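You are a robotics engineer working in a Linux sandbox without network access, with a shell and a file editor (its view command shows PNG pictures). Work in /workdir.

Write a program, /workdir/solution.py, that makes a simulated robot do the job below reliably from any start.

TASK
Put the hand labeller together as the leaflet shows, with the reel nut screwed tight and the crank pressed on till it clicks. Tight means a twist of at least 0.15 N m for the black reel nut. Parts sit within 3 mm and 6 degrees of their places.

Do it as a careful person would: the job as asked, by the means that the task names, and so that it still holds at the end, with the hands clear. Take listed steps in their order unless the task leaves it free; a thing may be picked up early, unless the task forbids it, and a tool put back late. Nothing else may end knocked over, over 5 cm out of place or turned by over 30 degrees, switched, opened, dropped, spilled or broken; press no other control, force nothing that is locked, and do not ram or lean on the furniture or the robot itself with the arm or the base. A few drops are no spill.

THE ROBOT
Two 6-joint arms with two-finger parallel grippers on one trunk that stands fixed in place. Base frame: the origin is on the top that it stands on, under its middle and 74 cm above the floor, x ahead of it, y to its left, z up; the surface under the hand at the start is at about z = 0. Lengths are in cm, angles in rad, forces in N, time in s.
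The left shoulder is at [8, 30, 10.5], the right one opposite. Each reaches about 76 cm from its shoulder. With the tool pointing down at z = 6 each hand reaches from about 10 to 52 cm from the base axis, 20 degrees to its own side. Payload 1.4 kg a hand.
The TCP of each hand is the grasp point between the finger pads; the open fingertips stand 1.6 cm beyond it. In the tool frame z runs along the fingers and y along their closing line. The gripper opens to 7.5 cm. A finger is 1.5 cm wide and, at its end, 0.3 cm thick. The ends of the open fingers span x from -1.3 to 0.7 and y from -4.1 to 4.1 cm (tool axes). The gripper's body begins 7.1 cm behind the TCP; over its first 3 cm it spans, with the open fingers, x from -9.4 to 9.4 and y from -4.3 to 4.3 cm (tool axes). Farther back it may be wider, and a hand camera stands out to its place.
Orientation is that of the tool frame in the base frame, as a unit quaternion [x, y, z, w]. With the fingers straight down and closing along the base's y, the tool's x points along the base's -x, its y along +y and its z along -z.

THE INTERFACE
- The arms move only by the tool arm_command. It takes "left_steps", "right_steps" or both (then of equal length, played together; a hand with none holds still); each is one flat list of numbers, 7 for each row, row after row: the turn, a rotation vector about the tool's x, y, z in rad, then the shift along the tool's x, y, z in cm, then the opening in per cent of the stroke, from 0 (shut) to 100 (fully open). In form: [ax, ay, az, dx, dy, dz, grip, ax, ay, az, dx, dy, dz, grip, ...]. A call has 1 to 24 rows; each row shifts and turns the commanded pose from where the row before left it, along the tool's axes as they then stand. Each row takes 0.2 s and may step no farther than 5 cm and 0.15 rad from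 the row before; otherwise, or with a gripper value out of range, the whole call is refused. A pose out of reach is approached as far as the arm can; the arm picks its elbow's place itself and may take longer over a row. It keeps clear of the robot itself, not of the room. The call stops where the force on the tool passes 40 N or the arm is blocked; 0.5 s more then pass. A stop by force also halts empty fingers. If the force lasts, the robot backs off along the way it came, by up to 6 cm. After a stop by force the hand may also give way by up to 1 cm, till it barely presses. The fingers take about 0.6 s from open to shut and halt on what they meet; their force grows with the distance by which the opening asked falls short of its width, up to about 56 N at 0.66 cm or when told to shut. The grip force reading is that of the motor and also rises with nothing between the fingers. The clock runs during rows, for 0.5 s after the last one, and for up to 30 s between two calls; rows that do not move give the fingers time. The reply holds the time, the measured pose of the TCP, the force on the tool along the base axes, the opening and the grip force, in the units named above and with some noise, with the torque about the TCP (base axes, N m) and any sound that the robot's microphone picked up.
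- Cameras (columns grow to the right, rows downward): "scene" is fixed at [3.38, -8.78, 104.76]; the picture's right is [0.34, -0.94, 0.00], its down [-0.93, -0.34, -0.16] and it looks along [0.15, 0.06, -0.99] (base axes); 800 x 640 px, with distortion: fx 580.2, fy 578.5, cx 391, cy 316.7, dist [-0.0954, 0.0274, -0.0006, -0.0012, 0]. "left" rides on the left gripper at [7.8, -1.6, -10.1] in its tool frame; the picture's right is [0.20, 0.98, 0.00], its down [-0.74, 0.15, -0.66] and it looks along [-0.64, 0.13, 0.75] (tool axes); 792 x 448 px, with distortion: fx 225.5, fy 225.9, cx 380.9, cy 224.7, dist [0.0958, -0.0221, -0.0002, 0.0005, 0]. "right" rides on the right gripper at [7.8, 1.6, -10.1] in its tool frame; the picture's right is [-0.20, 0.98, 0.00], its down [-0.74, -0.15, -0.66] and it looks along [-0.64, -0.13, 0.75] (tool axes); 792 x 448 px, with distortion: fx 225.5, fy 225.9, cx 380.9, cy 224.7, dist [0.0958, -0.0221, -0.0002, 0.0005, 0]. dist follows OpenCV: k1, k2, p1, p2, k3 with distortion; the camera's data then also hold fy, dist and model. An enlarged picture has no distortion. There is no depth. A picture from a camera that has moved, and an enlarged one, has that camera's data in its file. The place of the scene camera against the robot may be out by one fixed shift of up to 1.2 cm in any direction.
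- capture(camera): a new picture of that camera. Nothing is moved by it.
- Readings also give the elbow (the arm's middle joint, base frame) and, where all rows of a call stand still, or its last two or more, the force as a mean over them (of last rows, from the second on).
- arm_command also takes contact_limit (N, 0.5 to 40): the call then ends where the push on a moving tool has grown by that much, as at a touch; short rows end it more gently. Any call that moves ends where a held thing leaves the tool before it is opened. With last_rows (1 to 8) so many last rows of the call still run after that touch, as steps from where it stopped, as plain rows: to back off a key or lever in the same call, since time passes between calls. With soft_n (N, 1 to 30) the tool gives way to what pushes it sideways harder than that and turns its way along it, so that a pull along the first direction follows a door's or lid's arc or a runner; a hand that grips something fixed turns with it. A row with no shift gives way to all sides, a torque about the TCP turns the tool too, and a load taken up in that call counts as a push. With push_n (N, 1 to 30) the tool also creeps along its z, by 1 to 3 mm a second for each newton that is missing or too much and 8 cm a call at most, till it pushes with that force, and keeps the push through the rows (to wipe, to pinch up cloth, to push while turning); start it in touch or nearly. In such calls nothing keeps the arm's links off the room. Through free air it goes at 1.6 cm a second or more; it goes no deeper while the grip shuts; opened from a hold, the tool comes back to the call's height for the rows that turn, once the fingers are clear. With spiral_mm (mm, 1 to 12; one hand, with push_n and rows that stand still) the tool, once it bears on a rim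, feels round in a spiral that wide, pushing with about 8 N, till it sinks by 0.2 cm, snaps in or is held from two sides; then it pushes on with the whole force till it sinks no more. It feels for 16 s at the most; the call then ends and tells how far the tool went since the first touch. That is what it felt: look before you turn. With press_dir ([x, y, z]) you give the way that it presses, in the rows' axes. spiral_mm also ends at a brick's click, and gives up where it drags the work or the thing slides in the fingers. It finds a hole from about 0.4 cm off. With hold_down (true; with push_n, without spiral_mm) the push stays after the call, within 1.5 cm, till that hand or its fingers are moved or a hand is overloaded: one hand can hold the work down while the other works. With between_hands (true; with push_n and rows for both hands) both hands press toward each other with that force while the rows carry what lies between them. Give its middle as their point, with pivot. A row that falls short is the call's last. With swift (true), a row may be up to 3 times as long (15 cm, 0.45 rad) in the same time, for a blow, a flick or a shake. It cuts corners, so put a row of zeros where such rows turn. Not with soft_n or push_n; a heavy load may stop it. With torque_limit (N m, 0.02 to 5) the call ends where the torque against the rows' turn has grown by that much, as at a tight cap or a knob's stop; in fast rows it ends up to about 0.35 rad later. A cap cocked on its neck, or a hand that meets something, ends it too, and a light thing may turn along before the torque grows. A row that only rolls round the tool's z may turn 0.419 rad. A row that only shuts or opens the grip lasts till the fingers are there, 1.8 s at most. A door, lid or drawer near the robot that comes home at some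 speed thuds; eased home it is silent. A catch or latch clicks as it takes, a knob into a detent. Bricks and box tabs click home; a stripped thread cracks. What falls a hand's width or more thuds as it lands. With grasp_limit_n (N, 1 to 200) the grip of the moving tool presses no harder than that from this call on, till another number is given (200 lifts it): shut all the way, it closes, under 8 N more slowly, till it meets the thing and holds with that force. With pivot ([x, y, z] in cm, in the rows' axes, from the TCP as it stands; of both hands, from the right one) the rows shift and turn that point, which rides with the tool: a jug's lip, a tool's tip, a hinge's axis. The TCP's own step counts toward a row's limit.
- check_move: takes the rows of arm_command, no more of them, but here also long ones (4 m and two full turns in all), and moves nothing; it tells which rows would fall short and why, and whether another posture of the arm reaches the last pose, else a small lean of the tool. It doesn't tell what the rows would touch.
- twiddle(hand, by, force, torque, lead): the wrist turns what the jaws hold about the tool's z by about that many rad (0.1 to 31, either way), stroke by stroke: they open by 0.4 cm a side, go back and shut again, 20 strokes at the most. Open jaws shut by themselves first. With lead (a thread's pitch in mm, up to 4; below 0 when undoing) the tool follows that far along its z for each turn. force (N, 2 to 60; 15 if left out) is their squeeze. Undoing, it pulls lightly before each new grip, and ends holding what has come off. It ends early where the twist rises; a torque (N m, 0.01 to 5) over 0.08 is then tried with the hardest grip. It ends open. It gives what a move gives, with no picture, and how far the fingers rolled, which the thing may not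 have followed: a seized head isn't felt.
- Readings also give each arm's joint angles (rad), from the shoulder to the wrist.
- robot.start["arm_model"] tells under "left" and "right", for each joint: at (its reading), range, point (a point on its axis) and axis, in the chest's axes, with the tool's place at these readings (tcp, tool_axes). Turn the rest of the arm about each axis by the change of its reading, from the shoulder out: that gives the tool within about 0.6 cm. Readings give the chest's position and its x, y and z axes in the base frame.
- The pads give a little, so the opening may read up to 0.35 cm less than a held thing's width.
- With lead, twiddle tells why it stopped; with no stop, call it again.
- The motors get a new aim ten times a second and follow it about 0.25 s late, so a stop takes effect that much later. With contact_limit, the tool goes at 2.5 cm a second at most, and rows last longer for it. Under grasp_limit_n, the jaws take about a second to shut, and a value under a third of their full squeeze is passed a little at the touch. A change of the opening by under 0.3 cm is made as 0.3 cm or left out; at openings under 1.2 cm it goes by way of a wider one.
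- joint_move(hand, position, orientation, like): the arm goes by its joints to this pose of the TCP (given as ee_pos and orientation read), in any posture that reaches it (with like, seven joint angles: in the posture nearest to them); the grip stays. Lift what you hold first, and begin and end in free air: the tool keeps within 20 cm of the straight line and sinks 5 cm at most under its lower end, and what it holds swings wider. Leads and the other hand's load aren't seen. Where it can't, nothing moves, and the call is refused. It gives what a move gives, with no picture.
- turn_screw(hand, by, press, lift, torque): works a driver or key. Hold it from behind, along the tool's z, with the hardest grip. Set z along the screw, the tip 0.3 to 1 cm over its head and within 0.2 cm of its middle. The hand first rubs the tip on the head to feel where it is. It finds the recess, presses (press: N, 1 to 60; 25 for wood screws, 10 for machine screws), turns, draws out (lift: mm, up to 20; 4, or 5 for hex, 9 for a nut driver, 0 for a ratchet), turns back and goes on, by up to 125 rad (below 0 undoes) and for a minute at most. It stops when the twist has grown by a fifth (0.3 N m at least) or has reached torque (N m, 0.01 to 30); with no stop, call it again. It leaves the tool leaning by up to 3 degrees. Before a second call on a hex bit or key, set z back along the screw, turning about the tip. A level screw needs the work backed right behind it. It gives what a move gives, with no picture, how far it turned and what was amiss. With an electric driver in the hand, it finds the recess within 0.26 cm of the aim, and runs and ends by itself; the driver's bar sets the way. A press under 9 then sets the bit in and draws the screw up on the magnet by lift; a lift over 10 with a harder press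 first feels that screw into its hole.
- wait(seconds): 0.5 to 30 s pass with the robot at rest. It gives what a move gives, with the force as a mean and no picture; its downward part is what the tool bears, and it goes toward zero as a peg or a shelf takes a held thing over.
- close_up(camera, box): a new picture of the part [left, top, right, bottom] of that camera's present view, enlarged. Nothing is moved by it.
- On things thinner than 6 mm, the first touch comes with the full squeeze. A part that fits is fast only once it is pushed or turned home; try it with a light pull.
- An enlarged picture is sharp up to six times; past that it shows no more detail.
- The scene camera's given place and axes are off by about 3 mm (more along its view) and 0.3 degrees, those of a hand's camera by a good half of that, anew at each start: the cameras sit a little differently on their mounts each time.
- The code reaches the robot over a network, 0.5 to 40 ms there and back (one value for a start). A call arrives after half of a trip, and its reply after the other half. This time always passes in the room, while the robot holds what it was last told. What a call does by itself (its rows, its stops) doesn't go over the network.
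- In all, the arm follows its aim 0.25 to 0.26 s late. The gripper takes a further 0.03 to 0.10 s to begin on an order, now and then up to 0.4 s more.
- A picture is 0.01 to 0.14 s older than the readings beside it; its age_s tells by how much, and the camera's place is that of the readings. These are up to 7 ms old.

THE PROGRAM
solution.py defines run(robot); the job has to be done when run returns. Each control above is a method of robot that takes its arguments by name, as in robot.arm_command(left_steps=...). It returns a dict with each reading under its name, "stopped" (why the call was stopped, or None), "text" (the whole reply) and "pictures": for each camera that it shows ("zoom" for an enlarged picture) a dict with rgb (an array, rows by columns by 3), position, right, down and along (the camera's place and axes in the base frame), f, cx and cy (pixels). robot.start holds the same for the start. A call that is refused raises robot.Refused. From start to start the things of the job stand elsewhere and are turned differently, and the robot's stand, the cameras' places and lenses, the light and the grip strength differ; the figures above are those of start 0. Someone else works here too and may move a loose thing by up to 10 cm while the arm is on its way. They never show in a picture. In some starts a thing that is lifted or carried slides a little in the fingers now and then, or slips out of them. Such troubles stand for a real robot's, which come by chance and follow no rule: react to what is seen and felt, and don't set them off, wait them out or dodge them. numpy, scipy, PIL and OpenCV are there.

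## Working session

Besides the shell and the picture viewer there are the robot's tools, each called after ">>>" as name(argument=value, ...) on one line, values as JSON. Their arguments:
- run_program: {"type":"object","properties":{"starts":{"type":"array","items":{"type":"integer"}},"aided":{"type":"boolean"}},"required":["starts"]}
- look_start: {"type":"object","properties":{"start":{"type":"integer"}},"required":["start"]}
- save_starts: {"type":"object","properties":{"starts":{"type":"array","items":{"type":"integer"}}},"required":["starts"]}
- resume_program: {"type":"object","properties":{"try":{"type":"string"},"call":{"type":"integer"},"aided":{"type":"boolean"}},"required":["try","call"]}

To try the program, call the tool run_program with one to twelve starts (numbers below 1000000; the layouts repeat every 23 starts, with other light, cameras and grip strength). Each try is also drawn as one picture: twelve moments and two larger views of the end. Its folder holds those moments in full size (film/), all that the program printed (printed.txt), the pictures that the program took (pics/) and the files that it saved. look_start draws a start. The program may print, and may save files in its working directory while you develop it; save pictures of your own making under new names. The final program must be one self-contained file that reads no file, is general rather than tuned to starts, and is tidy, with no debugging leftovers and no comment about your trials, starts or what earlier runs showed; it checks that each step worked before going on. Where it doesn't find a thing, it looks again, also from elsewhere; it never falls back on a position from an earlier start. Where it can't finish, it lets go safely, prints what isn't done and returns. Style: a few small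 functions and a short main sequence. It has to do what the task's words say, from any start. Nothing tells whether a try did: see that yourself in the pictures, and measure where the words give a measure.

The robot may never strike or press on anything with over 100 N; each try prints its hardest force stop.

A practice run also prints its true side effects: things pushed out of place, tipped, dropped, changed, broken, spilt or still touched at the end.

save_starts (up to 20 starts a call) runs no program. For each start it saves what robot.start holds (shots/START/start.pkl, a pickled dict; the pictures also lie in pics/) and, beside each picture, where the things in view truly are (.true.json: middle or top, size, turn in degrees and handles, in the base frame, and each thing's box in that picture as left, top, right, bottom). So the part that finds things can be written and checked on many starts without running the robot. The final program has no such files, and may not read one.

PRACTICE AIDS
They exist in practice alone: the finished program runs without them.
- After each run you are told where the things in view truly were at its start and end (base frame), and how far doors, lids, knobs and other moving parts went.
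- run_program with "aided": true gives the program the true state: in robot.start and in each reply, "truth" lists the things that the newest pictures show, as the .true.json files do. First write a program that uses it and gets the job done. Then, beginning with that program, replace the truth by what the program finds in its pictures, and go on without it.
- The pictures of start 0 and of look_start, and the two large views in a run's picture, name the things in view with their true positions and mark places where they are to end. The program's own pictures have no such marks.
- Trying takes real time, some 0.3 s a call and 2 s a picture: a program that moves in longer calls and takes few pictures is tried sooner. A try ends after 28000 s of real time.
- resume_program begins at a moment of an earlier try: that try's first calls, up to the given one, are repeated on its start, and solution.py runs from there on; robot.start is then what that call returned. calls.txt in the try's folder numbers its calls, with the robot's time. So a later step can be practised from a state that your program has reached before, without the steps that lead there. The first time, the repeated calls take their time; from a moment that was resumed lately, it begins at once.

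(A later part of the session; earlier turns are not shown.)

```bash
cd /workdir && cat dev/g_bench.py dev/m_main.py
```

```text
# ---------------------------------------------------------------- what is where

class Thing:
    """A part at a pose; a doubtful one has to be seen from near by before it is taken."""

    def __init__(self, kind, at, doubtful=False):
        self.kind, self.at, self.doubtful = kind, at, doubtful

    @property
    def middle(self):
        return place(self.at, self.kind.middle)


def hull_of(balls):
    corners = np.array(list(itertools.product((-0.75, 0.75), repeat=3)))
    ways = np.vstack([corners[[0, 3, 5, 6]], around(0, 1.1)])
    return Solid((balls[:, None, :3] + balls[:, None, 3:] * ways).reshape(-1, 3))


class Bench:
    """The arms, the board, the base with the parts fitted so far (in its frame), and the loose parts."""

    BASE_DOUBT = np.array([0.015, 1.0, 1.0])
    ROOM = [box((-60, 120), (-120, 120), (-5, 0)), *STAND]

    def __init__(self, robot):
        self.robot, self.arms = robot, [Arm(robot, hand) for hand in HANDS]
        self.camera = camera_pose(robot.start["pictures"]["scene"])
        self.board = self.furniture = self.base = self.first_survey = None
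        self.loose, self.fitted, self.mistaken = [], [], []
        self.cov = np.diag(np.r_[self.BASE_DOUBT, Kinematics.DOUBT, Kinematics.DOUBT] ** 2)

    def other(self, arm):
        return self.arms[arm is self.arms[0]]

    def missing(self, kind):
        """How many parts of a kind are neither fitted, held nor known to lie somewhere."""
        things = self.loose + self.fitted + [arm.held for arm in self.arms if arm.held]
        return sum(step.kind is kind for step in JOB) - sum(thing.kind is kind for thing in things)

    def known(self, kind):
        return [thing for thing in self.loose if thing.kind is kind]

    def failures(self, kind, point):
        """How often a part of this kind has turned out not to be at a point."""
        return sum(thing.kind is kind and norm(thing.middle - point) < 1.5 for thing in self.mistaken)

    def strike_off(self, thing):
        self.loose.remove(thing)
        self.mistaken.append(thing)

    def machine(self, but=None):
        """The solids of the base and of the parts on it."""
        return BASE + [s for thing in self.fitted if thing is not but for s in moved(thing.kind.shape, thing.at)]

    def bodies(self, arm=None, but=None, parked=False):
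        """All that an arm must keep clear of, with the other arm where it is or where it parks."""
        bodies = [(self.ROOM, np.eye(4))] + [(thing.kind.shape, thing.at) for thing in self.loose if thing is not but]
        if self.board is not None:
            bodies += [(self.furniture, self.board), (self.machine(but), self.base)]
        if arm:
            other = self.other(arm)
            bulk = other.balls(other.parkings()[0] if parked else other.q)
            bodies.append(([hull_of(balls + (0, 0, 0, 1.2 * parked)) for balls in bulk], np.eye(4)))
        return bodies

    def ground(self, points, inset=0.0):
        """The height of the level surface under points."""
        on_board = BOARD_TOP * within(self.board, points, 33 - inset, 15 - inset)
        return np.maximum(on_board, (BASE_FOOT + BASE_TOP) * within(self.base, points, 13 - inset, 7.5 - inset))

    def sunk(self, kind, at, but=None):
        """The share of a part at a pose that would lie well inside the ground or other things."""
        points = place(at, kind.filling)
        inside = points[:, 2] < self.ground(points, 0.4) - 0.3
        for shape, where in self.bodies(but=but):
            local, middle = place(inv(where), points), place(inv(where) @ at, kind.middle)
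            for solid in (s for s in shape if not s.inner and s.distance(middle) < kind.radius):
                inside |= solid.distance(local) < -0.3
        return inside.mean()

    def supported(self, view, kind, at):
        """A part's pose, moved along the line of sight to the lowest place where it doesn't sink into anything."""
        ray = (view.camera[:3, 3] - at[:3, 3]) / (view.camera[2, 3] - at[2, 3])
        heights = np.arange(-0.3, 8, 0.2) - place(at, kind.points)[:, 2].min()
        return next((pose((h + 0.3) * ray) @ at for h in heights if not self.sunk(kind, pose(h * ray) @ at)), at)

    def look(self, points=None):
        return View(enlarge(self.robot, "scene", self.camera, points), self.camera)

    def chart(self, view):
        return Map(view, np.vstack([balls + (0, 0, 0, margin) for arm in self.arms
                                    for balls, margin in zip(arm.balls(arm.q), (-0.6, 0.3, 0.5))]))

    def survey(self):
        """The scene camera's map of the table, compared with its first."""
        chart = self.chart(self.look()).balanced(self.board, self.base)
        self.first_survey = self.first_survey or chart
        chart.compare(self.first_survey)
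        return chart

    def find_board(self, least):
        """Find the board and the leaflet behind it, and level the scene camera by the board."""
        view = self.look().behind([([hull_of(balls) for balls in arm.balls(arm.q)], np.eye(4), 0) for arm in self.arms])
        guess = self.chart(view).slab((1, 0, -1), 33, 15, np.arange(-120, -59, 2.5) * DEG, 0)
        guesses, reaches = guess @ pose(np.outer((0, -1, 1), X)), (2, 1, 0.6, 0.4)
        found = best_fit([view], BOARD, guesses, spread((0.01, 0.01, 0.03), 1), reaches, keep=6, jitters=6)
        note("board", fmt(found.at), round(found.score, 2))  # DEV
        picture("board", [view], [(BOARD, found.at)])  # DEV
        if found.score < least:
            raise Trouble("the board isn't to be seen")
        guesses = found.at @ pose([(x, 27.3, 0) for x in range(-9, 10, 3)])
        leaflet = best_fit([view], LEAFLET, guesses, spread((0.003, 0.003, 0.03), (0.5, 2, 0.05)), reaches, jitters=4)
        note("leaflet", fmt(inv(found.at) @ leaflet.at), round(leaflet.score, 2))  # DEV
        places = [leaflet.at] if leaflet.score > 0.5 else guesses[[1, -2]]  # if it doesn't show, it gets a wide berth
        self.furniture = BOARD + SURROUNDINGS + [s for at in places for s in moved(LEAFLET, inv(found.at) @ at)]
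        self.camera = levelled(found.at, 0) @ inv(found.at) @ self.camera
        return levelled(found.at, 0)

    def find_base(self):
        """Find the base, either way round, with the scene camera."""
        guess = self.chart(self.look()).slab((-0.5, 1, -0.5), 13, 7.5, np.arange(0, 180, 5) * DEG, BASE_FOOT)
        view = self.look(place(guess, BASE[0].points * 1.1))
        doubt = spread((0.003, 0.003, 0.05), (1, 1, 0.02))
        found = best_fit([view], self.machine(), guess @ SPINS[::12], doubt, (1.5, 0.7, 0.4, 0.2), jitters=4)
        note("base", fmt(found.at), round(found.score, 2))  # DEV
        if found.score < 0.3:
            raise Trouble("the base isn't to be seen")
        self.base = levelled(found.at, BASE_FOOT)
        self.cov[:3], self.cov[:, :3] = 0, 0
        self.cov[:3, :3] = np.diag(self.BASE_DOUBT ** 2)

    def believe(self, step):
        """The base's pose and the arms' kinematics after a step in all that self.cov covers."""
        return (nudge(self.base, np.r_[0, 0, step[:3], 0]),
                [Kinematics(arm.hand, arm.model.errors + part) for arm, part in zip(self.arms, np.split(step[3:], 2))])

    def sight_base(self, arm, views):
        """Fit the base in views from where the hand is, learn from it, and give the base's pose in the tool's frame."""
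        tool = arm.tool
        self.cov[:3, :3] += np.diag([0.001, 0.02, 0.02]) ** 2

        def expected(step):
            base, models = self.believe(step)
            model = models[self.arms.index(arm)]
            return tool @ inv(model.tool(model.joints(arm.motors, arm.slack))) @ base

        step, noise = np.zeros(len(self.cov)), spread(0.15 * DEG, 0.05, tool[:3, 3] - self.base[:3, 3])
        slope = np.column_stack([gap(self.base, expected(d)) / 1e-4 for d in 1e-4 * np.eye(len(step))])
        doubt = slope @ self.cov @ slope.T + noise
        reach = np.clip(1.5 * np.trace(doubt[3:, 3:]) ** 0.5, 0.5, 3.5)
        hiding = [(thing.kind.shape, thing.at, 0.4) for thing in self.loose]
        hiding += [(arm.held.kind.shape, tool @ arm.hold, 0.15)] if arm.held else []
        shown = [view.behind(hiding) for view in views]
        for boldness in (1, 3):
            found = best_fit(shown, self.machine(), [self.base], 4 * boldness * doubt, np.geomspace(reach, 0.1, 5),
                             jitters=int(8 * boldness * reach))
            if found.score > 0.55:
                break
        miss = gap(self.base, found.at)
        surprise = miss @ inv(doubt + found.cov) @ miss
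        note("sight", arm.hand, f"score {found.score:.2f} seen {found.seen:.0f} reach {reach:.1f} chi {surprise:.0f}", fmt(inv(self.base) @ found.at))  # DEV
        picture("base", shown, [(self.machine(), found.at)])  # DEV
        if found.score < 0.45 or found.seen < 60:
            raise Trouble("the base isn't where it was")
        if surprise > 40:
            self.cov[:3, :3] += np.diag(miss[2:5] ** 2)
            noise *= 4
        gain = self.cov @ slope.T @ inv(slope @ self.cov @ slope.T + noise + found.cov)
        for _ in range(3):
            step = gain @ (gap(expected(step), found.at) + slope @ step)
        self.cov -= gain @ slope @ self.cov
        self.base, (self.arms[0].model, self.arms[1].model) = self.believe(step)
        return inv(tool) @ found.at


# ---------------------------------------------------------------- the job

def get_ready(bench):
    """Find the board and the base, and learn the arms' errors."""
    for least, _ in zip((0.55, 0.5, 0.35), clear_views(bench, 3)):
        with contextlib.suppress(Trouble):
            board = bench.find_board(least)
            bench.find_base()
            bench.board = board
            break
    else:
        raise Trouble("the labeller isn't to be seen")
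    calibrate(bench)


def clear_hands(bench):
    """Take each hand up from the work, letting go of what it doesn't carry, and out of the way."""
    for arm in bench.arms:
        arm.grip(0 if arm.held else max(arm.opening, arm.width + SPARE_OPENING * (arm.opening == 0)))
        rise(arm, 12 - arm.tool[2, 3])
    next(clear_views(bench, 1))


def persist(bench, action, tries):
    """Do a step; after a trouble, clear the hands, see how things stand now and try again."""
    for attempt in range(tries):
        try:
            if attempt and bench.board is not None:
                clear_hands(bench)
                bench.find_base()
                update(bench)
            return action(bench)
        except (Trouble, ValueError, bench.robot.Refused) as trouble:
            print("Trouble:", trouble)
            note("TROUBLE", trouble)  # DEV
    raise Trouble("it went wrong too often")


def put_away(bench):
    """Put down whatever is still held, and clear the hands."""
    for arm in bench.arms:
        if arm.held and not set_aside(bench, arm):
            lower(arm, lifted(arm.tool, -arm.tool[2, 3]), 8)
            let_go(arm)
    clear_hands(bench)


def leaflet():
    """The steps of the job, each as words and an action."""
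    yield "find the labeller", get_ready
    if DO == ["survey"]: yield "survey", update  # DEV
    if DO == ["plates"]: yield "plates", plates  # DEV
    if DO == ["drops"]: yield from drop_steps()  # DEV
    for step in JOB:
        if DO and step.kind.name.split()[-1] not in DO: continue  # DEV
        yield f"fit the {step.kind.name}", functools.partial(put_on, step=step, shunned=[])
        if step.kind is NUT:
            yield "screw the nut tight", tighten
    if DO and "crank" not in DO: return  # DEV
    yield "press the crank on", press_crank
    yield "turn the crank as the leaflet shows", turn_crank


def run(robot):
    robot = Spy(robot)  # DEV
    bench, steps = Bench(robot), list(leaflet())
    try:
        while steps:
            persist(bench, steps[0][1], 10)
            checkpoint(bench, steps[0][0])  # DEV
            steps.pop(0)
    except Trouble:
        print("Not done:", "; ".join(words for words, _ in steps))
    with contextlib.suppress(Trouble):
        persist(bench, put_away, 3)
```

```bash
cd /workdir && cat dev/f_arm.py dev/i_survey.py
```

```text
# ---------------------------------------------------------------- moving an arm

class Trouble(Exception):
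    """A step went otherwise than planned."""


class Kinematics:
    """An arm's true kinematics for a set of errors.

    These are the offsets of its six joints, the give of four of them per N m, the tilt of its foot,
    the TCP's shift at the home pose, the tool's turn and shift on the last link, and the play of the first joint.
    """

    USUAL = np.r_[np.zeros(6), np.array([0.04, 0.08, 0.5, 1.1, 0, -1]) * DEG, np.zeros(9), 0.15 * DEG]
    DOUBT = np.r_[np.array([0.5, 0.6, 0.7, 2.4, 2.0, 2.2, 0.02, 0.04, 0.2, 0.4, 0.4, 0.3]) * DEG, 0.2, 0.2, 0.2,
                  np.full(3, 0.15 * DEG), 0.08, 0.08, 0.1, 0.05 * DEG]
    HOME = np.array([0, 0.45, 1.45, 1.25, 0, 0])

    def __init__(self, hand, errors):
        self.hand, self.errors = hand, errors
        self.foot, self.tip = pose(turn=(*errors[10:12], 0)), pose(errors[18:21], errors[15:18])
        self.play = errors[21] * np.eye(6)[0]
        read, true = link_poses(hand, self.HOME)[-1], self.tool(self.joints(self.HOME, 0))
        self.foot[:3, 3] = (read - true)[:3, 3] + errors[12:15]

    def offsets(self, q):
        return self.errors[:6] + (self.errors[6:10] * weight_torques(self.hand, q)) @ np.eye(4, 6, 1)

    def frames(self, q):
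        frames = [self.foot @ link for link in link_poses(self.hand, q)]
        return frames[:-1] + [frames[-1] @ self.tip]

    def tool(self, q):
        return self.frames(q)[-1]

    def joints(self, motors, slack):
        """The true joint angles; slack (-1 to 1) tells against which side of its play the first motor lies."""
        return motors + self.offsets(motors) - slack * self.play

    def motors(self, q, slack):
        return q - self.offsets(q - self.offsets(q)) + np.multiply.outer(slack, self.play)

    def solve(self, tools):
        return joints_for(self.hand, inv(self.foot) @ tools @ inv(self.tip), self.errors[:6])


def slack_along(angles, slack, play):
    """The slack of a joint with this much play at each of a row of angles."""
    slacks = itertools.accumulate(np.diff(angles), lambda s, step: np.clip(s + step / play, -1, 1), initial=slack)
    return np.array(list(slacks))


class Arm:
    """One arm, moved and seen in true poses: its readings are corrected by the errors learnt so far."""

    def __init__(self, robot, hand):
        self.robot, self.hand, self.model = robot, hand, Kinematics(hand, Kinematics.USUAL)
        self.opening, self.held, self.hold, self.first_hold, self.held_width = STROKE, None, None, None, 0.0
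        self.slack, self.heard, self.misses = 0.0, "", 0
        self.take(robot.start)
        camera = camera_pose(robot.start["pictures"][hand])
        self.mount = self.given_mount = inv(link_poses(hand, self.motors)[-1]) @ camera

    def take(self, reply):
        turn = Rotation.from_quat(reply[self.hand + "_orientation"]).as_rotvec()
        self.motors = joints_for(self.hand, pose(reply[self.hand + "_ee_pos"], turn))[0]
        self.width = reply[self.hand + "_width"]
        self.heard += "".join(line for line in reply["text"].splitlines() if line.startswith("heard"))
        self.reply = reply  # DEV
        return reply

    @property
    def q(self):
        return self.model.joints(self.motors, self.slack)

    @property
    def tool(self):
        return self.model.tool(self.q)

    def balls(self, q, width=None, load=None):
        """Balls that fill the upper arm, the forearm, and the hand with its load (balls in the tool's frame)."""
        frames = self.model.frames(q)
        hand = hand_balls(max(self.width, self.opening) if width is None else width, SIDE[self.hand])
        return (*arm_balls(frames), carried(frames[-1], hand if load is None else np.vstack([hand, load])))

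    def parkings(self):
        """Joint angles with the arm folded away over its shoulder, the usual ones first; a load stays low."""
        if self.held:
            ways = [(swing, -0.1, 1.8, 1.3) for swing in (0.1, -0.4, 0.4)]
        else:
            ways = [(swing, *fold) for fold in ((-0.7, 1.7, 0.2), (-1.35, 2.75, 0)) for swing in (0.1, -0.6, 0.6)]
            ways += [(swing, 0.3, 1.4, 1.15) for swing in (0.2, -0.4)]
        return np.pad(ways, ((0, 0), (0, 2))) * (SIDE[self.hand], 1, 1, 1, 1, 1)

    def steps(self, motors, longest=(0.149, 4.9)):
        """The rows that take the motors from where they are through these angles."""
        tools = link_poses(self.hand, np.vstack([self.motors, motors]))[-1]
        steps = inv(tools[:-1]) @ tools[1:]
        rows = np.hstack([turn_of(steps), steps[:, :3, 3]])
        rows /= np.maximum((norm(rows.reshape(-1, 2, 3), axis=2) / longest).max(1), 1)[:, None]
        rows = np.column_stack([rows, np.full(len(rows), 100 * self.opening / STROKE)])
        return {self.hand + "_steps": rows.round(5).ravel().tolist()}

    def may_take(self, q):
        """Whether the robot would let the arm go through these joint angles, close to its body as they are."""
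        motors = self.model.motors(q, 0)
        motors = np.vstack([np.linspace(self.motors, motors[0], 13)[1:-1], motors])
        short = re.search(r"short: row ([\d, ]+)", self.robot.check_move(**self.steps(motors, np.inf))["text"])
        return not short or int(short[1].split(",")[-1]) <= len(motors) - len(q)

    def drive(self, motors, **options):
        """One call that takes the motors from where they are through these angles, a row for each."""
        swings = np.vstack([self.motors, motors])[:, 0]
        reply = self.take(self.robot.arm_command(**self.steps(motors), **options))
        swings[1:] += self.motors[0] - swings[-1]
        self.slack = slack_along(swings if np.ptp(swings) > 2 * DEG else swings[[0, -1]], self.slack, 0.15 * DEG)[-1]
        if self.held and self.width < 0.6 * self.held_width:
            name, self.held = self.held.kind.name, None
            raise Trouble(f"the {name} slipped out of the fingers")
        return reply["stopped"]

    def follow(self, way, stride=3.5, **options):
        """Move through joint angles, easing in and out; tells why it stopped on the way, if it did."""
        way = np.vstack([self.q, way])
        way = np.vstack([np.linspace(a, b, 40, endpoint=False) for a, b in zip(way, way[1:])] + [way[-1]])
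        motors = self.model.motors(way, slack_along(way[:, 0], self.slack, 0.04 * DEG))
        tools = link_poses(self.hand, motors)[-1]
        steps = inv(tools[:-1]) @ tools[1:]
        effort = np.maximum(norm(steps[:, :3, 3], axis=1) / stride, norm(turn_of(steps), axis=1) / 0.13)
        effort = np.cumsum(np.r_[0, effort + 1e-9])
        calls = np.linspace(0, effort[-1], 2 + int(effort[-1] / 20))
        for first, last in zip(calls, calls[1:]):
            count = np.arange(int(min(3 * (last - first) + 1, last - first + 3)))
            pace = np.cumsum(np.minimum(np.minimum(count + 1, count[::-1] + 1), 3))
            marks = first + (last - first) * pace / pace[-1]
            stopped = self.drive(np.column_stack([np.interp(marks, effort, joint) for joint in motors.T]), **options)
            if stopped:
                return stopped
        return None

    def glide(self, goal, stride=1.5, **options):
        """Move the tool straight to a pose."""
        start = self.tool
        tools = np.array([nudge(start, share * gap(start, goal)) for share in np.linspace(0.2, 1, 5)])
        path, margin = self.model.solve(tools)
        if margin.min() < -0.03:
            raise Trouble("the arm can't get there")
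        return self.follow(path, stride, **options)

    def settle(self, goal, within_cm=0.15, **options):
        """Glide to a pose, and again while the arm comes to rest beside it."""
        for _ in range(7):
            miss = gap(self.tool, goal)
            if norm(miss * (5, 5, 5, 1, 1, 0.5)) < within_cm:
                return
            if self.glide(goal, **options):
                raise Trouble("the hand met something")
        if norm(gap(self.tool, goal)[3:]) > within_cm + 0.3:
            raise Trouble("the arm doesn't get there")

    def press(self, force):
        """Creep straight down until the tool pushes with this force, and ease off again."""
        below = self.model.motors(self.model.solve(pose(-Z) @ self.tool)[0], self.slack)
        down = (inv(link_poses(self.hand, self.motors)[-1]) @ link_poses(self.hand, below)[-1])[:3, 3]
        return self.drive([self.motors] * 6, push_n=force, press_dir=unit(down).round(4).tolist())

    def grip(self, opening, **options):
        self.opening = min(opening, STROKE)
        self.drive(self.motors, **options)

    def look(self, points=None):
        """A view by the hand's camera, enlarged about these points."""
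        picture = enlarge(self.robot, self.hand, self.tool @ self.mount, points)
        self.motors = joints_for(self.hand, camera_pose(picture) @ inv(self.given_mount))[0]
        view = View(picture, self.tool @ self.mount, [(finger_shape(self.width), self.tool, 0.12)])
        view.tool = self.tool
        return view

    def find_mount(self):
        """Measure where the camera sits on the hand, by the fingers in its pictures."""
        shifts = []
        for opening in (2.0, 5.0):
            self.grip(opening)
            view = self.look(place(self.tool, around(-0.5 * Z, np.array([1.5, opening / 2 + 0.5, 2.2]))))
            view.camera, view.screens = self.given_mount, []
            cov = spread(0.002, 0.15, self.given_mount[:3, 3])
            shifts.append(best_fit([view], finger_shape(self.width), ONLY, cov, (0.4, 0.2, 0.1, 0.07), jitters=8))
            note("mount", self.hand, fmt(shifts[-1].at), round(shifts[-1].score, 2))  # DEV
        weights = [inv(found.cov) for found in shifts]
        mean = np.linalg.solve(sum(weights), sum(w @ gap(np.eye(4), found.at) for w, found in zip(weights, shifts)))
        self.mount = inv(nudge(np.eye(4), mean)) @ self.given_mount


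# ---------------------------------------------------------------- finding the loose parts

SEARCH_ORDER = (COVER, SPOOL, NEST, HUB, ROLL, DRUM, NUT, CRANK, ROLLER, PLATE)


def search(bench, kind, chart, look, thorough=False):
    """The likeliest part of a kind in a chart, each spot seen enlarged by look; None if there is none."""
    known = bench.loose + [Thing(thing.kind, bench.base @ thing.at)
                           for thing in bench.fitted if not thorough or thing.kind is kind]
    taken = [(place(thing.at, s.middle), s.half[:2].max() + 0.6) for thing in known for s in thing.kind.shape]
    taken.append((place(bench.board @ PLATE_STAND, Z), 2.3) if kind is PLATE else (place(bench.base, (*SLOT, 2)), 2.6))
    taken = [(middle, radius / (1 + thorough)) for middle, radius in taken]
    taken += [(thing.middle, 1.5) for thing in bench.mistaken
              if thing.kind is kind and bench.failures(kind, thing.middle) > 1]
    spoken_for = np.array([thing.middle for thing in known] + [middle for middle, _ in taken])
    best, least = None, 0.25 if thorough else 0.38
    for spot in chart.spots(kind, taken, 8 if kind is PLATE else 4):
        view = look(around(spot, kind.radius + 3))
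        found = identify(view, kind, spot, bench.ground(spot), kind.rests + kind.tumbles * thorough, 1.3)[0]
        rating = found.score * min(1.0, 0.5 + chart.agreement(kind, found.at))
        rating *= np.clip(found.merit / (4 * kind.radius), 0, 1)
        middle = place(found.at, kind.middle)
        note("  spot", kind.name, spot[:2], f"score {found.score:.2f} merit {found.merit:.0f} rating {rating:.2f} tilt {angle_between(found.at[:3, 2], Z) / DEG:.0f}", true_near(kind, middle))  # DEV
        if rating > least and norm(spoken_for - middle, axis=1).min() > 1.2:
            doubtful = rating < 0.55 or look != bench.look or bench.failures(kind, middle) > 0
            best, least = Thing(kind, bench.supported(view, kind, found.at), doubtful), rating
            picture("find", [view], [(kind.shape, found.at)])  # DEV
        if least > 0.68:
            break
    note("search", kind.name, f"{least:.2f}", best and fmt(best.at), best and true_near(kind, best.middle))  # DEV
    return best


def plate_in_holder(bench, chart):
    """The peel plate, if it stands in its holder."""
    stand = bench.board @ PLATE_STAND
    view = bench.look(around(place(stand, PLATE.middle), 4)).behind([(BOARD[1:], bench.board, 0.1)])
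    found = best_fit([view], PLATE.shape, [stand], spread(0.03, (0.4, 0.4, 0.15)), (0.3, 0.15, 0.1), jitters=30)
    note("plate", round(found.score, 2), fmt(inv(stand) @ found.at), true_near(PLATE, place(found.at, PLATE.middle)))  # DEV
    picture("plate", [view], [(PLATE.shape, found.at)])  # DEV
    touched = chart.changed[chart.cells(place(stand, PLATE.filling))].mean() > 0.3
    note("changed", chart.changed[chart.cells(place(stand, PLATE.filling))].mean())  # DEV
    return Thing(PLATE, found.at, touched) if found.score > (0.52 if touched else 0.3) else None


def update(bench):
    """Forget the loose parts that the scene camera shows to be gone, and add the missing ones that it shows."""
    chart = bench.survey()
    for thing in list(bench.loose):
        if thing.kind is not PLATE and chart.shows(thing.middle) and chart.agreement(thing.kind, thing.at) < 0.2:
            note("gone", thing.kind.name)  # DEV
            bench.loose.remove(thing)
    for kind in SEARCH_ORDER:
        for _ in range(bench.missing(kind)):
            found = kind is PLATE and plate_in_holder(bench, chart) or search(bench, kind, chart, bench.look)
            bench.loose += [found] if found else []


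def look_at(arm, kind, at, margin=1.0):
    return arm.look(around(place(at, kind.middle), kind.radius + margin))


def measure(bench, views, thing, guess, rests=(), drift=0.05, least=0.33):
    """Set a loose part's pose by the hand's views of it: near the guess and lying flat, unless they clearly show
    it tilted or in another of these rests."""
    kind, spot, fits = thing.kind, place(guess, thing.kind.shape[0].middle), []
    others = identify(views[0], kind, spot, bench.ground(spot), rests, 2.2)[:1 + len(rests) // 6]
    hiding = [(bench.machine()[int(bench.ground(spot) > BOARD_TOP):], bench.base, 0.1), (BOARD[1:], bench.board, 0.1)]
    hiding += [(other.kind.shape, other.at, 0.3) for other in bench.loose if other is not thing]
    views = [view.behind(hiding) for view in views]
    for at in [guess] + [other.at for other in others]:
        flat = laid_flat(kind, at, bench.ground(place(at, kind.middle)))
        plain = track(views, kind, flat, spread((0.012, 0.012, 0.1), (0.4, 0.4, 0.18)), drift)
        free = track(views, kind, at, spread(0.12, 0.4, at[:3, :3] @ kind.middle), drift)
        for found in (plain, free):
            found.discount(bench.sunk(kind, found.at, thing))
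        fits.append(likelier(plain, free))
        note("measure", kind.name, f"flat {plain.score:.2f} free {free.score:.2f} seen {fits[-1].seen:.0f} sunk {bench.sunk(kind, fits[-1].at, thing):.2f}", place(fits[-1].at, kind.middle).round(2), "free-flat", gap(plain.at, free.at).round(2), true_near(kind, place(fits[-1].at, kind.middle)))  # DEV
    found = ranked(fits, 0.3)[0]
    if found is not fits[0]: note("OTHER REST")  # DEV
    picture("measure", views[-1:], [(kind.shape, found.at)])  # DEV
    if found.score > least:
        thing.at = found.at
    return found.score > least


def inspect(bench, thing):
    """Look at a doubtful part from near by and from two sides, and put its pose right or strike it off."""
    kind = thing.kind
    views = [look_at(arm, kind, thing.at, 2) for arm in stations(bench, thing.middle, 2)]
    thing.doubtful, least = False, 0.53 if kind is PLATE else 0.35
    if views and not measure(bench, views, thing, thing.at, kind.rests + kind.tumbles, 0.25, least):
        bench.strike_off(thing)
        bench.mistaken.append(thing)


def searches(bench, kind):
    """Look for a part from one place after the other, and then all over again more thoroughly; pauses after each."""
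    yield
    for thorough in (False, True):
        for _ in clear_views(bench, 3):
            update(bench)
            if thorough and not bench.known(kind):
                yield search(bench, kind, bench.survey(), bench.look, True)
            yield
        if kind is PLATE:  # standing in a slot, it hardly shows from above
            yield Thing(kind, bench.base @ pose((*SLOT, BASE_TOP)), doubtful=True)
            yield Thing(kind, bench.board @ PLATE_STAND, doubtful=True)
        for x, y in itertools.product((20, 40), (-36, -12, 12, 36)):
            for arm in stations(bench, np.array([x, y, 6.0]), 1):
                yield search(bench, kind, bench.chart(arm.look()).balanced(bench.board, bench.base), arm.look, thorough)


def locate(bench, kind):
    """The loose parts of a kind, with no doubt left; one is looked for if none is known."""
    for found in searches(bench, kind):
        bench.loose += [found] if found else []
        for thing in [thing for thing in bench.loose if thing.doubtful]:
            inspect(bench, thing)
        if bench.known(kind):
            return bench.known(kind)
    bench.mistaken.clear()
    raise Trouble(f"the {kind.name} isn't to be found")
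```

```bash
cd /workdir && cat dev/j_plan.py dev/k_steps.py
```

```text
# ---------------------------------------------------------------- choosing how to take and put a part

APPROACH, SPARE_OPENING = 5.0, 1.5


def lifted(tool, height):
    return pose(height * Z) @ tool


class Grasp:
    """A tool pose in a part's frame, with the part's width between the pads."""

    def __init__(self, tool, width, cost):
        self.tool, self.width, self.cost = tool, width, cost


@functools.cache
def grasps_of(kind):
    leans = [0] + [side * lean for lean in (10, 20, 30, 38, 45, 52, 59, 70, 82, 94, 110) for side in (1, -1)]
    grasps = [Grasp(frame @ pointing((0, 0, 0), heading * DEG, lean * DEG) @ pose(-depth * Z), width,
                    2.5 * rank + 3 * (depth - depths[0]) + min(abs(lean) / 30, 1.5))
              for rank, (frame, width, headings, depths) in enumerate(kind.grips)
              for heading, lean, depth in itertools.product(headings, leans, depths)]
    body = [(kind.shape, np.eye(4))]
    return [g for g in grasps if gaps(carried(g.tool, hand_balls(g.width + 0.4, 1)), body).min() > 0.05]


def pokes(leans):
    """Tool poses with the shut fingertips on the origin."""
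    return [Grasp(pointing((0, 0, 0), heading, lean * DEG) @ pose((-0.5 * np.sign(lean), 0, -1.58)), -SPARE_OPENING,
                  lean / 4 + RANDOM.uniform()) for heading in np.arange(24) * 15 * DEG for lean in leans]


class Stances:
    """What it costs an arm to come straight down on a part at any of its poses, with each grasp.

    The costs begin with what the joints' limits tell. Two checks follow on demand: the room around the hand,
    and, near the robot's body, the robot's own word.
    """

    def __init__(self, arm, poses, grasps, height, bodies, extra=0.0):
        self.arm, self.poses, self.grasps, self.bodies = arm, poses, grasps, bodies
        tools = poses @ np.array([grasp.tool for grasp in grasps])[:, None]
        self.q, margin = arm.model.solve(np.array([lifted(tools, share * height) for share in (0, 0.4, 1)]))
        margin, tilt = margin.min(0), angle_between(tools[..., :3, 2], -Z)
        strain = 0.15 / np.maximum(margin, 0.01) + tilt ** 2 + 0.1 * np.sum(self.q[0, ..., 4:] ** 2, -1)
        self.costs = np.where((margin > 0.03) & (tilt < 62 * DEG), strain + extra, np.inf)
        self.unchecked = np.full(self.costs.shape, 2)

    def best(self, grasp):
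        return self.poses[self.costs[grasp].argmin()]

    def confirm(self, grasp):
        """Whether the cheapest stance with a grasp has its whole cost already; if not, its next check is made."""
        at = grasp, self.costs[grasp].argmin()
        q, width = self.q[::-1, at[0], at[1]], min(self.grasps[grasp].width + SPARE_OPENING, STROKE)
        if self.unchecked[at] == 0:
            return True
        if self.unchecked[at] == 1:
            self.costs[at] += 0 if self.arm.may_take(q) else np.inf
            self.unchecked[at] = 0
            return False
        *room, own = clearances(self.arm, q, self.bodies, width)
        crowding = 2 * np.sum(np.maximum(0.6 - np.array(room), 0) ** 2)
        crowding += 100 * max(0, 0.08 - min(room)) + 2 * max(0, 1.5 - own)
        self.costs[at] += crowding if min(room) > -0.25 and own > -2.2 else np.inf
        self.unchecked[at] = min(own + 1.4, *room[1:len(Bench.ROOM)]) < 2.9
        return False


def cheapest(*places, limit=np.inf):
    """Cost, arm's index and grasp's index of the cheapest way to serve all places (each: Stances for each arm)."""
    own = np.array([grasp.cost for grasp in places[0][0].grasps])
    while True:
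        totals = own + sum(np.array([stances.costs.min(1) for stances in place]) for place in places)
        arm, grasp = np.unravel_index(totals.argmin(), totals.shape)
        if totals[arm, grasp] >= limit:
            return np.inf, arm, grasp
        if all(place[arm].confirm(grasp) for place in places):
            return totals[arm, grasp], arm, grasp


class Goal:
    """Where a part is to go: on a level surface, or (with the step of the job) on the base."""

    def __init__(self, bench, kind, at=None, step=None):
        self.kind, self.step, self.extra = kind, step, 0.0
        self.poses, self.height = (bench.base @ step.seat if step else at) @ kind.twins, APPROACH - 2
        if step:
            near = [s for s in bench.machine() if norm(s.middle[:2] - step.seat[:2, 3]) < kind.radius + 1]
            self.height = max(s.points[:, 2].max() for s in near + BASE[:1]) + 1.5 - step.seat[2, 3]
        if step and kind is CRANK:
            self.poses, self.extra = self.poses[0] @ SPINS, 1.0 * (np.arange(len(SPINS)) > 0)
        if step and kind is PLATE:
            self.extra = 6.0 * (np.arange(len(self.poses)) > 0)

    def stances(self, arm, grasps, bodies):
        leans = np.array([[angle_between(grasp.tool[:3, 2], -Z)] for grasp in grasps])
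        upright = 60 * leans if self.step and self.kind is NUT else 0
        return Stances(arm, self.poses, grasps, self.height, bodies, self.extra + upright)


def free_poses(bench, kind, rests, bodies):
    """Poses in which a part could rest for a while in these ways, clear of everything, the handiest first."""
    spots = np.array([(x, y, 0.0) for x in range(12, 46, 3) for y in range(-42, 43, 3) if x > 20 or abs(y) < 16])
    ring = (kind.radius + 1) * SPINS[::3, :3, 0]
    for spot in spots[np.argsort(norm(spots - (28, 0, 0), axis=1) + RANDOM.uniform(0, 20, len(spots)))]:
        levels = bench.ground(spot + ring)
        spot[2] = levels.max()
        if levels.min() == spot[2] <= BOARD_TOP:
            balls = np.column_stack([spot + np.vstack([ring, 0.4 * ring]) + 1.3 * Z, np.zeros(16)])
            if np.sum(gaps(balls, bodies) < 2.2) <= 2:
                for rest, heading in itertools.product(rests, SPINS[::3]):
                    if heading[0, 0] == 1 or not (kind.round and rest[2, 2] == 1):
                        yield pose(spot) @ heading @ rest


def plan(bench, things, step, shunned):
    """The thing, arm, grasp and goal of the next move, if any: to the seat if that goes well, else by way of a halt."""
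    grasps, moves = grasps_of(step.kind), []
    for thing in things:
        rooms = {arm: bench.bodies(arm, thing, parked=True) for arm in bench.arms}
        twins = ONLY if thing.kind is PLATE and thing.at[2, 2] > 0.9 else thing.kind.twins  # the plate keeps its front
        takes = [Stances(arm, thing.at @ twins, grasps, APPROACH, bodies) for arm, bodies in rooms.items()]
        for arm, tool in shunned:
            tools = takes[0].poses @ np.array([grasp.tool for grasp in grasps])[:, None]
            takes[bench.arms.index(arm)].costs += 3 * (norm((tools - tool)[..., :3, :] * (3, 3, 3, 1), axis=(2, 3)) < 2)
        seat = Goal(bench, step.kind, step=step)
        puts = [seat.stances(arm, grasps, bodies) for arm, bodies in rooms.items()]
        moves.append((*cheapest(takes, puts), thing, takes, seat))
        limit = min(move[0] for move in moves) - 5
        if limit > 3 and cheapest(takes)[0] < np.inf:
            for at in itertools.islice(free_poses(bench, step.kind, step.kind.rests[:2], bench.bodies(but=thing)), 250):
                halt = Goal(bench, step.kind, at)
                between = [halt.stances(arm, grasps, bodies) for arm, bodies in rooms.items()]
                first = cheapest(takes, between, limit=limit)
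                if first[0] < np.inf:
                    rest = min(cheapest(between, puts, limit=limit - first[0])[0], 30 + norm(at[:2, 3] - (28, 0)))
                    if first[0] + rest < limit:
                        limit = first[0] + rest
                        moves.append((limit + 5, *first[1:], thing, takes, halt))
    cost, arm, grasp, thing, takes, goal = min(moves, key=lambda move: move[0])
    if cost == np.inf:
        return None
    thing.at = takes[arm].best(grasp)
    note("plan", step.kind.name, f"cost {cost:.1f}", bench.arms[arm].hand, "lean", round(angle_between(grasps[grasp].tool[:3, 2], -Z) / DEG), "grip", grasps[grasp].width, "seat" if goal.step else "HALT " + fmt(goal.poses[0]), "tilt", round(angle_between((thing.at @ grasps[grasp].tool)[:3, 2], -Z) / DEG))  # DEV
    return thing, bench.arms[arm], grasps[grasp], goal


# ---------------------------------------------------------------- taking a part and putting it on

def sight_load(arm, view):
    """See how the held part sits between the fingers."""
    kind, tool = arm.held.kind, view.tool
    axes, lever = np.kron(np.eye(2), tool[:3, :3]), Z - arm.first_hold[:3, 3]
    still = spread((0.01, 0.015, 0.015), (0.05, 0.03, 0.08), lever)
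    slid = spread((0.04, 0.2, 0.1), (0.4, 0.04, 0.4), lever)
    plain, free = (track([view], kind, tool @ arm.first_hold, axes @ doubt @ axes.T) for doubt in (still, slid))
    found = likelier(plain, free)
    note("load", f"plain {plain.score:.2f} free {free.score:.2f} seen {found.seen:.0f} w {arm.width}", "plain", gap(arm.first_hold, inv(tool) @ plain.at).round(2), "free", gap(arm.first_hold, inv(tool) @ free.at).round(2), true_near(kind, place(found.at, kind.middle)))  # DEV
    picture("load", [view], [(kind.shape, found.at)])  # DEV
    arm.hold = inv(tool) @ found.at
    if found is free:
        arm.first_hold = arm.hold


def sight_on_pin(bench, arm, thing, at, askew=False):
    """Fit a part that sits on a pin, at a height that isn't known well; with askew it may also sit askew."""
    kind = thing.kind
    view = look_at(arm, kind, at, 2).behind([(bench.machine(but=thing), bench.base, 0.05)])
    found = track([view], kind, at, spread((0.03, 0.03, 0.1), (0.08, 0.08, 0.5)))
    note("on pin", kind.name, f"{found.score:.2f}", gap(at, found.at).round(2), true_near(kind, place(found.at, kind.middle)))  # DEV
    if askew:
        free = track([view], kind, at, spread(0.25, 0.4, at[:3, :3] @ kind.middle))
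        note("askew", f"{free.score:.2f} merit {found.merit:.1f} {free.merit:.1f} length {free.length:.0f}", gap(at, free.at).round(2))  # DEV
        found = likelier(found, free)
    picture("pin", [view], [(kind.shape, found.at)])  # DEV
    return found


def hover(bench, arm, tool, width):
    """Bring the hand, open for this width, to above a pose."""
    park(bench, bench.other(arm))
    arm.opening = min(width + SPARE_OPENING, STROKE)
    travel(bench, arm, arm.model.solve(lifted(tool, APPROACH))[0])


def take(bench, arm, thing, grasp):
    """Grip a loose part, guided by the hand's camera, and lift it; False if it lies otherwise than planned."""
    hover(bench, arm, thing.at @ grasp.tool, grasp.width)
    guess, views = thing.at, []
    for height, closeness in ((APPROACH, 2.0), (2.2, 0.2), (0, 0.1)):
        arm.settle(lifted(thing.at @ grasp.tool, height), closeness)
        views.append(look_at(arm, thing.kind, thing.at))
        if not measure(bench, views, thing, guess, thing.kind.rests * (height == APPROACH)):
            bench.strike_off(thing)
            raise Trouble(f"the {thing.kind.name} isn't where it was")
        room = clearances(arm, arm.model.solve(thing.at @ grasp.tool)[0], bench.bodies(but=thing))[:-1].min()
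        if norm(gap(guess @ grasp.tool, thing.at @ grasp.tool) * (4, 4, 4, 1, 1, 0.5)) > 1.2 or room < -0.3:
            return False
    arm.settle(thing.at @ grasp.tool, 0.15)
    by_edges = thing.kind is PLATE and grasp.width > 1 and abs(thing.at[2, 2]) < 0.8
    if by_edges and lower(arm, lifted(arm.tool, -0.8), 6) > 0.2:
        arm.press(2)  # the fingertips have to reach as far past the thin edges as they can
    arm.grip(0, grasp_limit_n=15 if grasp.width > 4 and thing.kind.round else 55 if grasp.width < 0.5 else 35)
    shift = gap(inv(grasp.tool), inv(arm.tool) @ thing.at)
    note("gripped", arm.width, arm.reply[arm.hand + "_grasp_force"], shift.round(2))  # DEV
    if not 0.75 * grasp.width - 0.08 < arm.width < grasp.width + 0.2:
        bench.strike_off(thing)
        raise Trouble(f"the {thing.kind.name} isn't between the fingers as it should be")
    bench.loose.remove(thing)
    arm.held, arm.held_width, arm.misses = thing, arm.width, 0
    arm.hold = arm.first_hold = nudge(inv(grasp.tool), shift * (0, 1, 0, 1, 0, 1))
    rise(arm, APPROACH)
    sight_load(arm, look_at(arm, thing.kind, arm.tool @ arm.hold))
    return True


def let_go(arm):
    """Open the fingers and take them straight up."""
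    arm.held = None
    arm.grip(arm.width + SPARE_OPENING + 0.1)
    rise(arm, APPROACH)


def lower(arm, goal, limit=8):
    """Go down to a pose for as long as that gains something; gives the height that is left."""
    before, left = np.inf, gap(goal, arm.tool)[5]
    while left > 0.1 and before - left > 0.15:
        stopped = arm.glide(lifted(goal, -0.2), 0.5, contact_limit=limit)
        before, left = left, gap(goal, arm.tool)[5]
        note("down", limit, bool(stopped), gap(goal, arm.tool).round(2), arm.reply[arm.hand + "_force"])  # DEV
        if left > 0.1 and not stopped:
            rise(arm, left)  # the command has run ahead of the soft arm by this much
            note("eased", gap(goal, arm.tool).round(2), arm.reply[arm.hand + "_force"])  # DEV
    return left


def carrying_stances(bench, arm, goal):
    """The stances for putting the held part at a goal; None if there is none."""
    stances = goal.stances(arm, [Grasp(inv(arm.hold), arm.width, 0)], bench.bodies(arm))
    return stances if cheapest([stances])[0] < np.inf else None


def bring(bench, arm, goal):
    """Carry the held part to above its goal; gives the pose that it is to have there."""
    stances = carrying_stances(bench, arm, goal)
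    if not stances:
        raise Trouble(f"the {goal.kind.name} can't be put there as it is held")
    travel(bench, arm, arm.model.solve(lifted(stances.best(0) @ inv(arm.hold), goal.height))[0])
    return stances.best(0)


def set_aside(bench, arm, goal=None):
    """Put the held part down at a goal, or else on any free spot: so that it rests or, failing that, to tip over."""
    thing, kind = arm.held, arm.held.kind
    tipping = sorted(kind.rests + kind.tumbles, key=lambda rest: (rest @ kind.twins @ inv(arm.hold))[:, 2, 2].min())
    goals = (Goal(bench, kind, at) for rests in (kind.rests[:2], [lifted(rest, 1) for rest in tipping[:3]])
             for at in itertools.islice(free_poses(bench, kind, rests, bench.bodies()), 300))
    goal = next((g for g in itertools.chain([goal], goals) if g and carrying_stances(bench, arm, g)), None)
    if not goal:
        return False
    at = bring(bench, arm, goal)
    air = place(at, kind.points)[:, 2].min() - bench.ground(at[:3, 3])
    sight_load(arm, look_at(arm, kind, arm.tool @ arm.hold))
    arm.settle(lifted(at @ inv(arm.hold), 0.6), 0.2)
    thing.at, thing.doubtful = lifted(at, -air), air > 0.5
    note("aside", kind.name, round(air, 1), fmt(at))  # DEV
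    lower(arm, thing.at @ inv(arm.hold), 6)
    let_go(arm)
    bench.loose.append(thing)
    return True


def aim(bench, arm, seat):
    """Look at the base and the held part; gives the tool's pose for the part to be at seat (in the base's frame)."""
    kind = arm.held.kind
    middles = [place(at, kind.middle) for at in (arm.tool @ arm.hold, bench.base @ seat)]
    near = np.vstack([around(middle, kind.radius + 0.5) for middle in middles])
    views = [arm.look(place(bench.base, BASE[0].points * 1.1)), arm.look(near)]
    sight_load(arm, views[1])
    base = bench.sight_base(arm, views)
    return arm.tool @ base @ seat @ inv(arm.hold)


def corner_first(arm, home, slot, depth):
    """Dip a corner of the held plate into its slot, probing from side to side, and right it at the slot's end."""
    def tool(corner, along, across, height, tilt=18):
        return corner @ pose((along, across, depth + height), tilt * DEG * Y) @ inv(corner) @ home

    def ease(corner):
        tilted = tool(corner, 0, 0, 0)
        return min(arm.model.solve(tilted)[1], 0.08) - 0.01 * tilted[2, 2]

    corner = max(slot @ SPINS[::12] @ pose(1.5 * X), key=ease)
    for across in 0.06 * np.array([0, 1, -1, 2, -2, 3, -3, 0, 4, -4]):
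        arm.settle(tool(corner, -0.6, across, 0.25), 0.12)
        if lower(arm, tool(corner, -0.6, across, -0.6), 6) < 0.25:
            across = (inv(corner) @ arm.tool @ inv(home) @ corner)[1, 3]
            righting = (0.1, -0.5, 15), (0.4, -0.35, 10), (0.4, -0.3, 3), (0.35, -0.4, 0), (0, -0.55, 0)
            way = [tool(corner, along, across, height, tilt) for along, height, tilt in righting]
            arm.follow(arm.model.solve(np.array(way))[0], 0.25)
            note("corner", round(across, 2), gap(way[-1], arm.tool).round(2), arm.reply[arm.hand + "_force"])  # DEV
            return True
    return False


def insert(bench, arm, goal):
    """Put the held part on its seat, aiming anew and a little wider each time that it catches, and see that it sits."""
    thing, depth = arm.held, goal.step.travel
    seat = inv(bench.base) @ bring(bench, arm, goal)
    home = aim(bench, arm, seat)
    for attempt in range(9):
        arm.settle(lifted(home, depth + 0.5), 0.15)
        short = -0.13 * home[:3, 2] * (1, 1, 0)  # a leaning hand slides forward as it presses
        home = pose(short + 0.022 * attempt * spin(Z, 2.4 * attempt)[:3, 0]) @ aim(bench, arm, seat)
        if thing.kind is not PLATE:
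            arm.settle(lifted(home, depth + 0.3), 0.06)
        elif not corner_first(arm, home, home @ arm.hold @ inv(seat) @ goal.step.seat, depth):
            continue
        if lower(arm, home) < max(depth - 1.5, 0.55 if thing.kind is CRANK else 0.3):
            break
    else:
        raise Trouble(f"the {thing.kind.name} doesn't go on")
    let_go(arm)
    for arm in itertools.chain([arm], stations(bench, place(bench.base @ seat, thing.kind.middle), 2)):
        found = sight_on_pin(bench, arm, thing, bench.base @ seat, askew=True)
        sits = abs(gap(bench.base @ seat, found.at)[5]) < 0.25 and angle_between(found.at[:3, 2], seat[:3, 2]) < 6 * DEG
        if sits and found.score > 0.55:
            break
    if found.score < 0.35 or not sits:
        bench.loose += [Thing(thing.kind, found.at)] if found.score > 0.35 else []
        raise Trouble(f"the {thing.kind.name} doesn't sit on its place")
    bench.fitted.append(Thing(thing.kind, seat))


def shove(bench, thing):
    """Push a part that can't be taken where it lies a little way toward more room."""
    points, others = place(thing.at, thing.kind.filling), bench.bodies(but=thing)
    balls, ways, grasps = np.pad(points + 0.3 * Z, ((0, 0), (0, 1))), SPINS[:, :3, 0], pokes((0, 15, 30, 45))
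    room = np.array([[gaps(balls + np.r_[far * way, 0], others) for far in range(4)] for way in ways])
    blocked = (room < np.minimum(room[:, :1], 0) - 0.15).any((1, 2))
    costs = np.sum((3 - room[:, -1]) ** 2, 1) + 100 * blocked + 2 * ways @ unit(thing.middle - 28 * X)
    for way in ways[np.argsort(costs + RANDOM.uniform(0, 6, len(ways)))]:
        start = thing.middle + (((points - thing.middle) @ way).min() - 1.3) * way
        start[2] = max(points[:, 2].min(), bench.ground(thing.middle)) + 0.15
        ends = [[Stances(arm, pose(at)[None], grasps, APPROACH, bench.bodies(arm, but, parked=True))
                 for arm in bench.arms] for at, but in ((start, None), (start + 3.5 * way, thing))]
        cost, index, poke = cheapest(*ends, limit=40)
        if cost < np.inf:
            arm, poke = bench.arms[index], grasps[poke]
            note("shove", arm.hand, round(cost, 1), start.round(1), way.round(1))  # DEV
            hover(bench, arm, pose(start) @ poke.tool, poke.width)
            if lower(arm, pose(start) @ poke.tool, 6) < 0.6:
                arm.glide(pose(3.5 * way) @ arm.tool, 0.5, contact_limit=12)
                thing.at = pose(2.5 * way) @ thing.at
            thing.doubtful = True
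            return rise(arm, APPROACH)
    raise Trouble(f"the {thing.kind.name} can't be taken where it lies")


def fetch(bench, step, shunned):
    """Take a step's part, or bring it to lie so that it can be taken better; grasps that were tried are shunned."""
    move = plan(bench, locate(bench, step.kind), step, shunned)
    if not move:
        for thing in bench.known(step.kind):
            thing.doubtful = True
        move = plan(bench, locate(bench, step.kind), step, shunned)
    if not move:
        return shove(bench, bench.known(step.kind)[0])
    thing, arm, grasp, goal = move
    shunned.append((arm, thing.at @ grasp.tool))
    if not take(bench, arm, thing, grasp):
        shunned.pop()
    elif not goal.step:
        set_aside(bench, arm, goal)


def put_on(bench, step, shunned):
    """Fetch a step's part, regripping it where that is needed, and put it on its seat."""
    for _ in range(8):
        arm, seat = next((arm for arm in bench.arms if arm.held), None), Goal(bench, step.kind, step=step)
        if not arm:
            fetch(bench, step, shunned)
        elif arm.misses < 2 and carrying_stances(bench, arm, seat) or not set_aside(bench, arm):
            arm.misses += 1
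            return insert(bench, arm, seat)
    raise Trouble(f"the {step.kind.name} can't be brought to its place")
```

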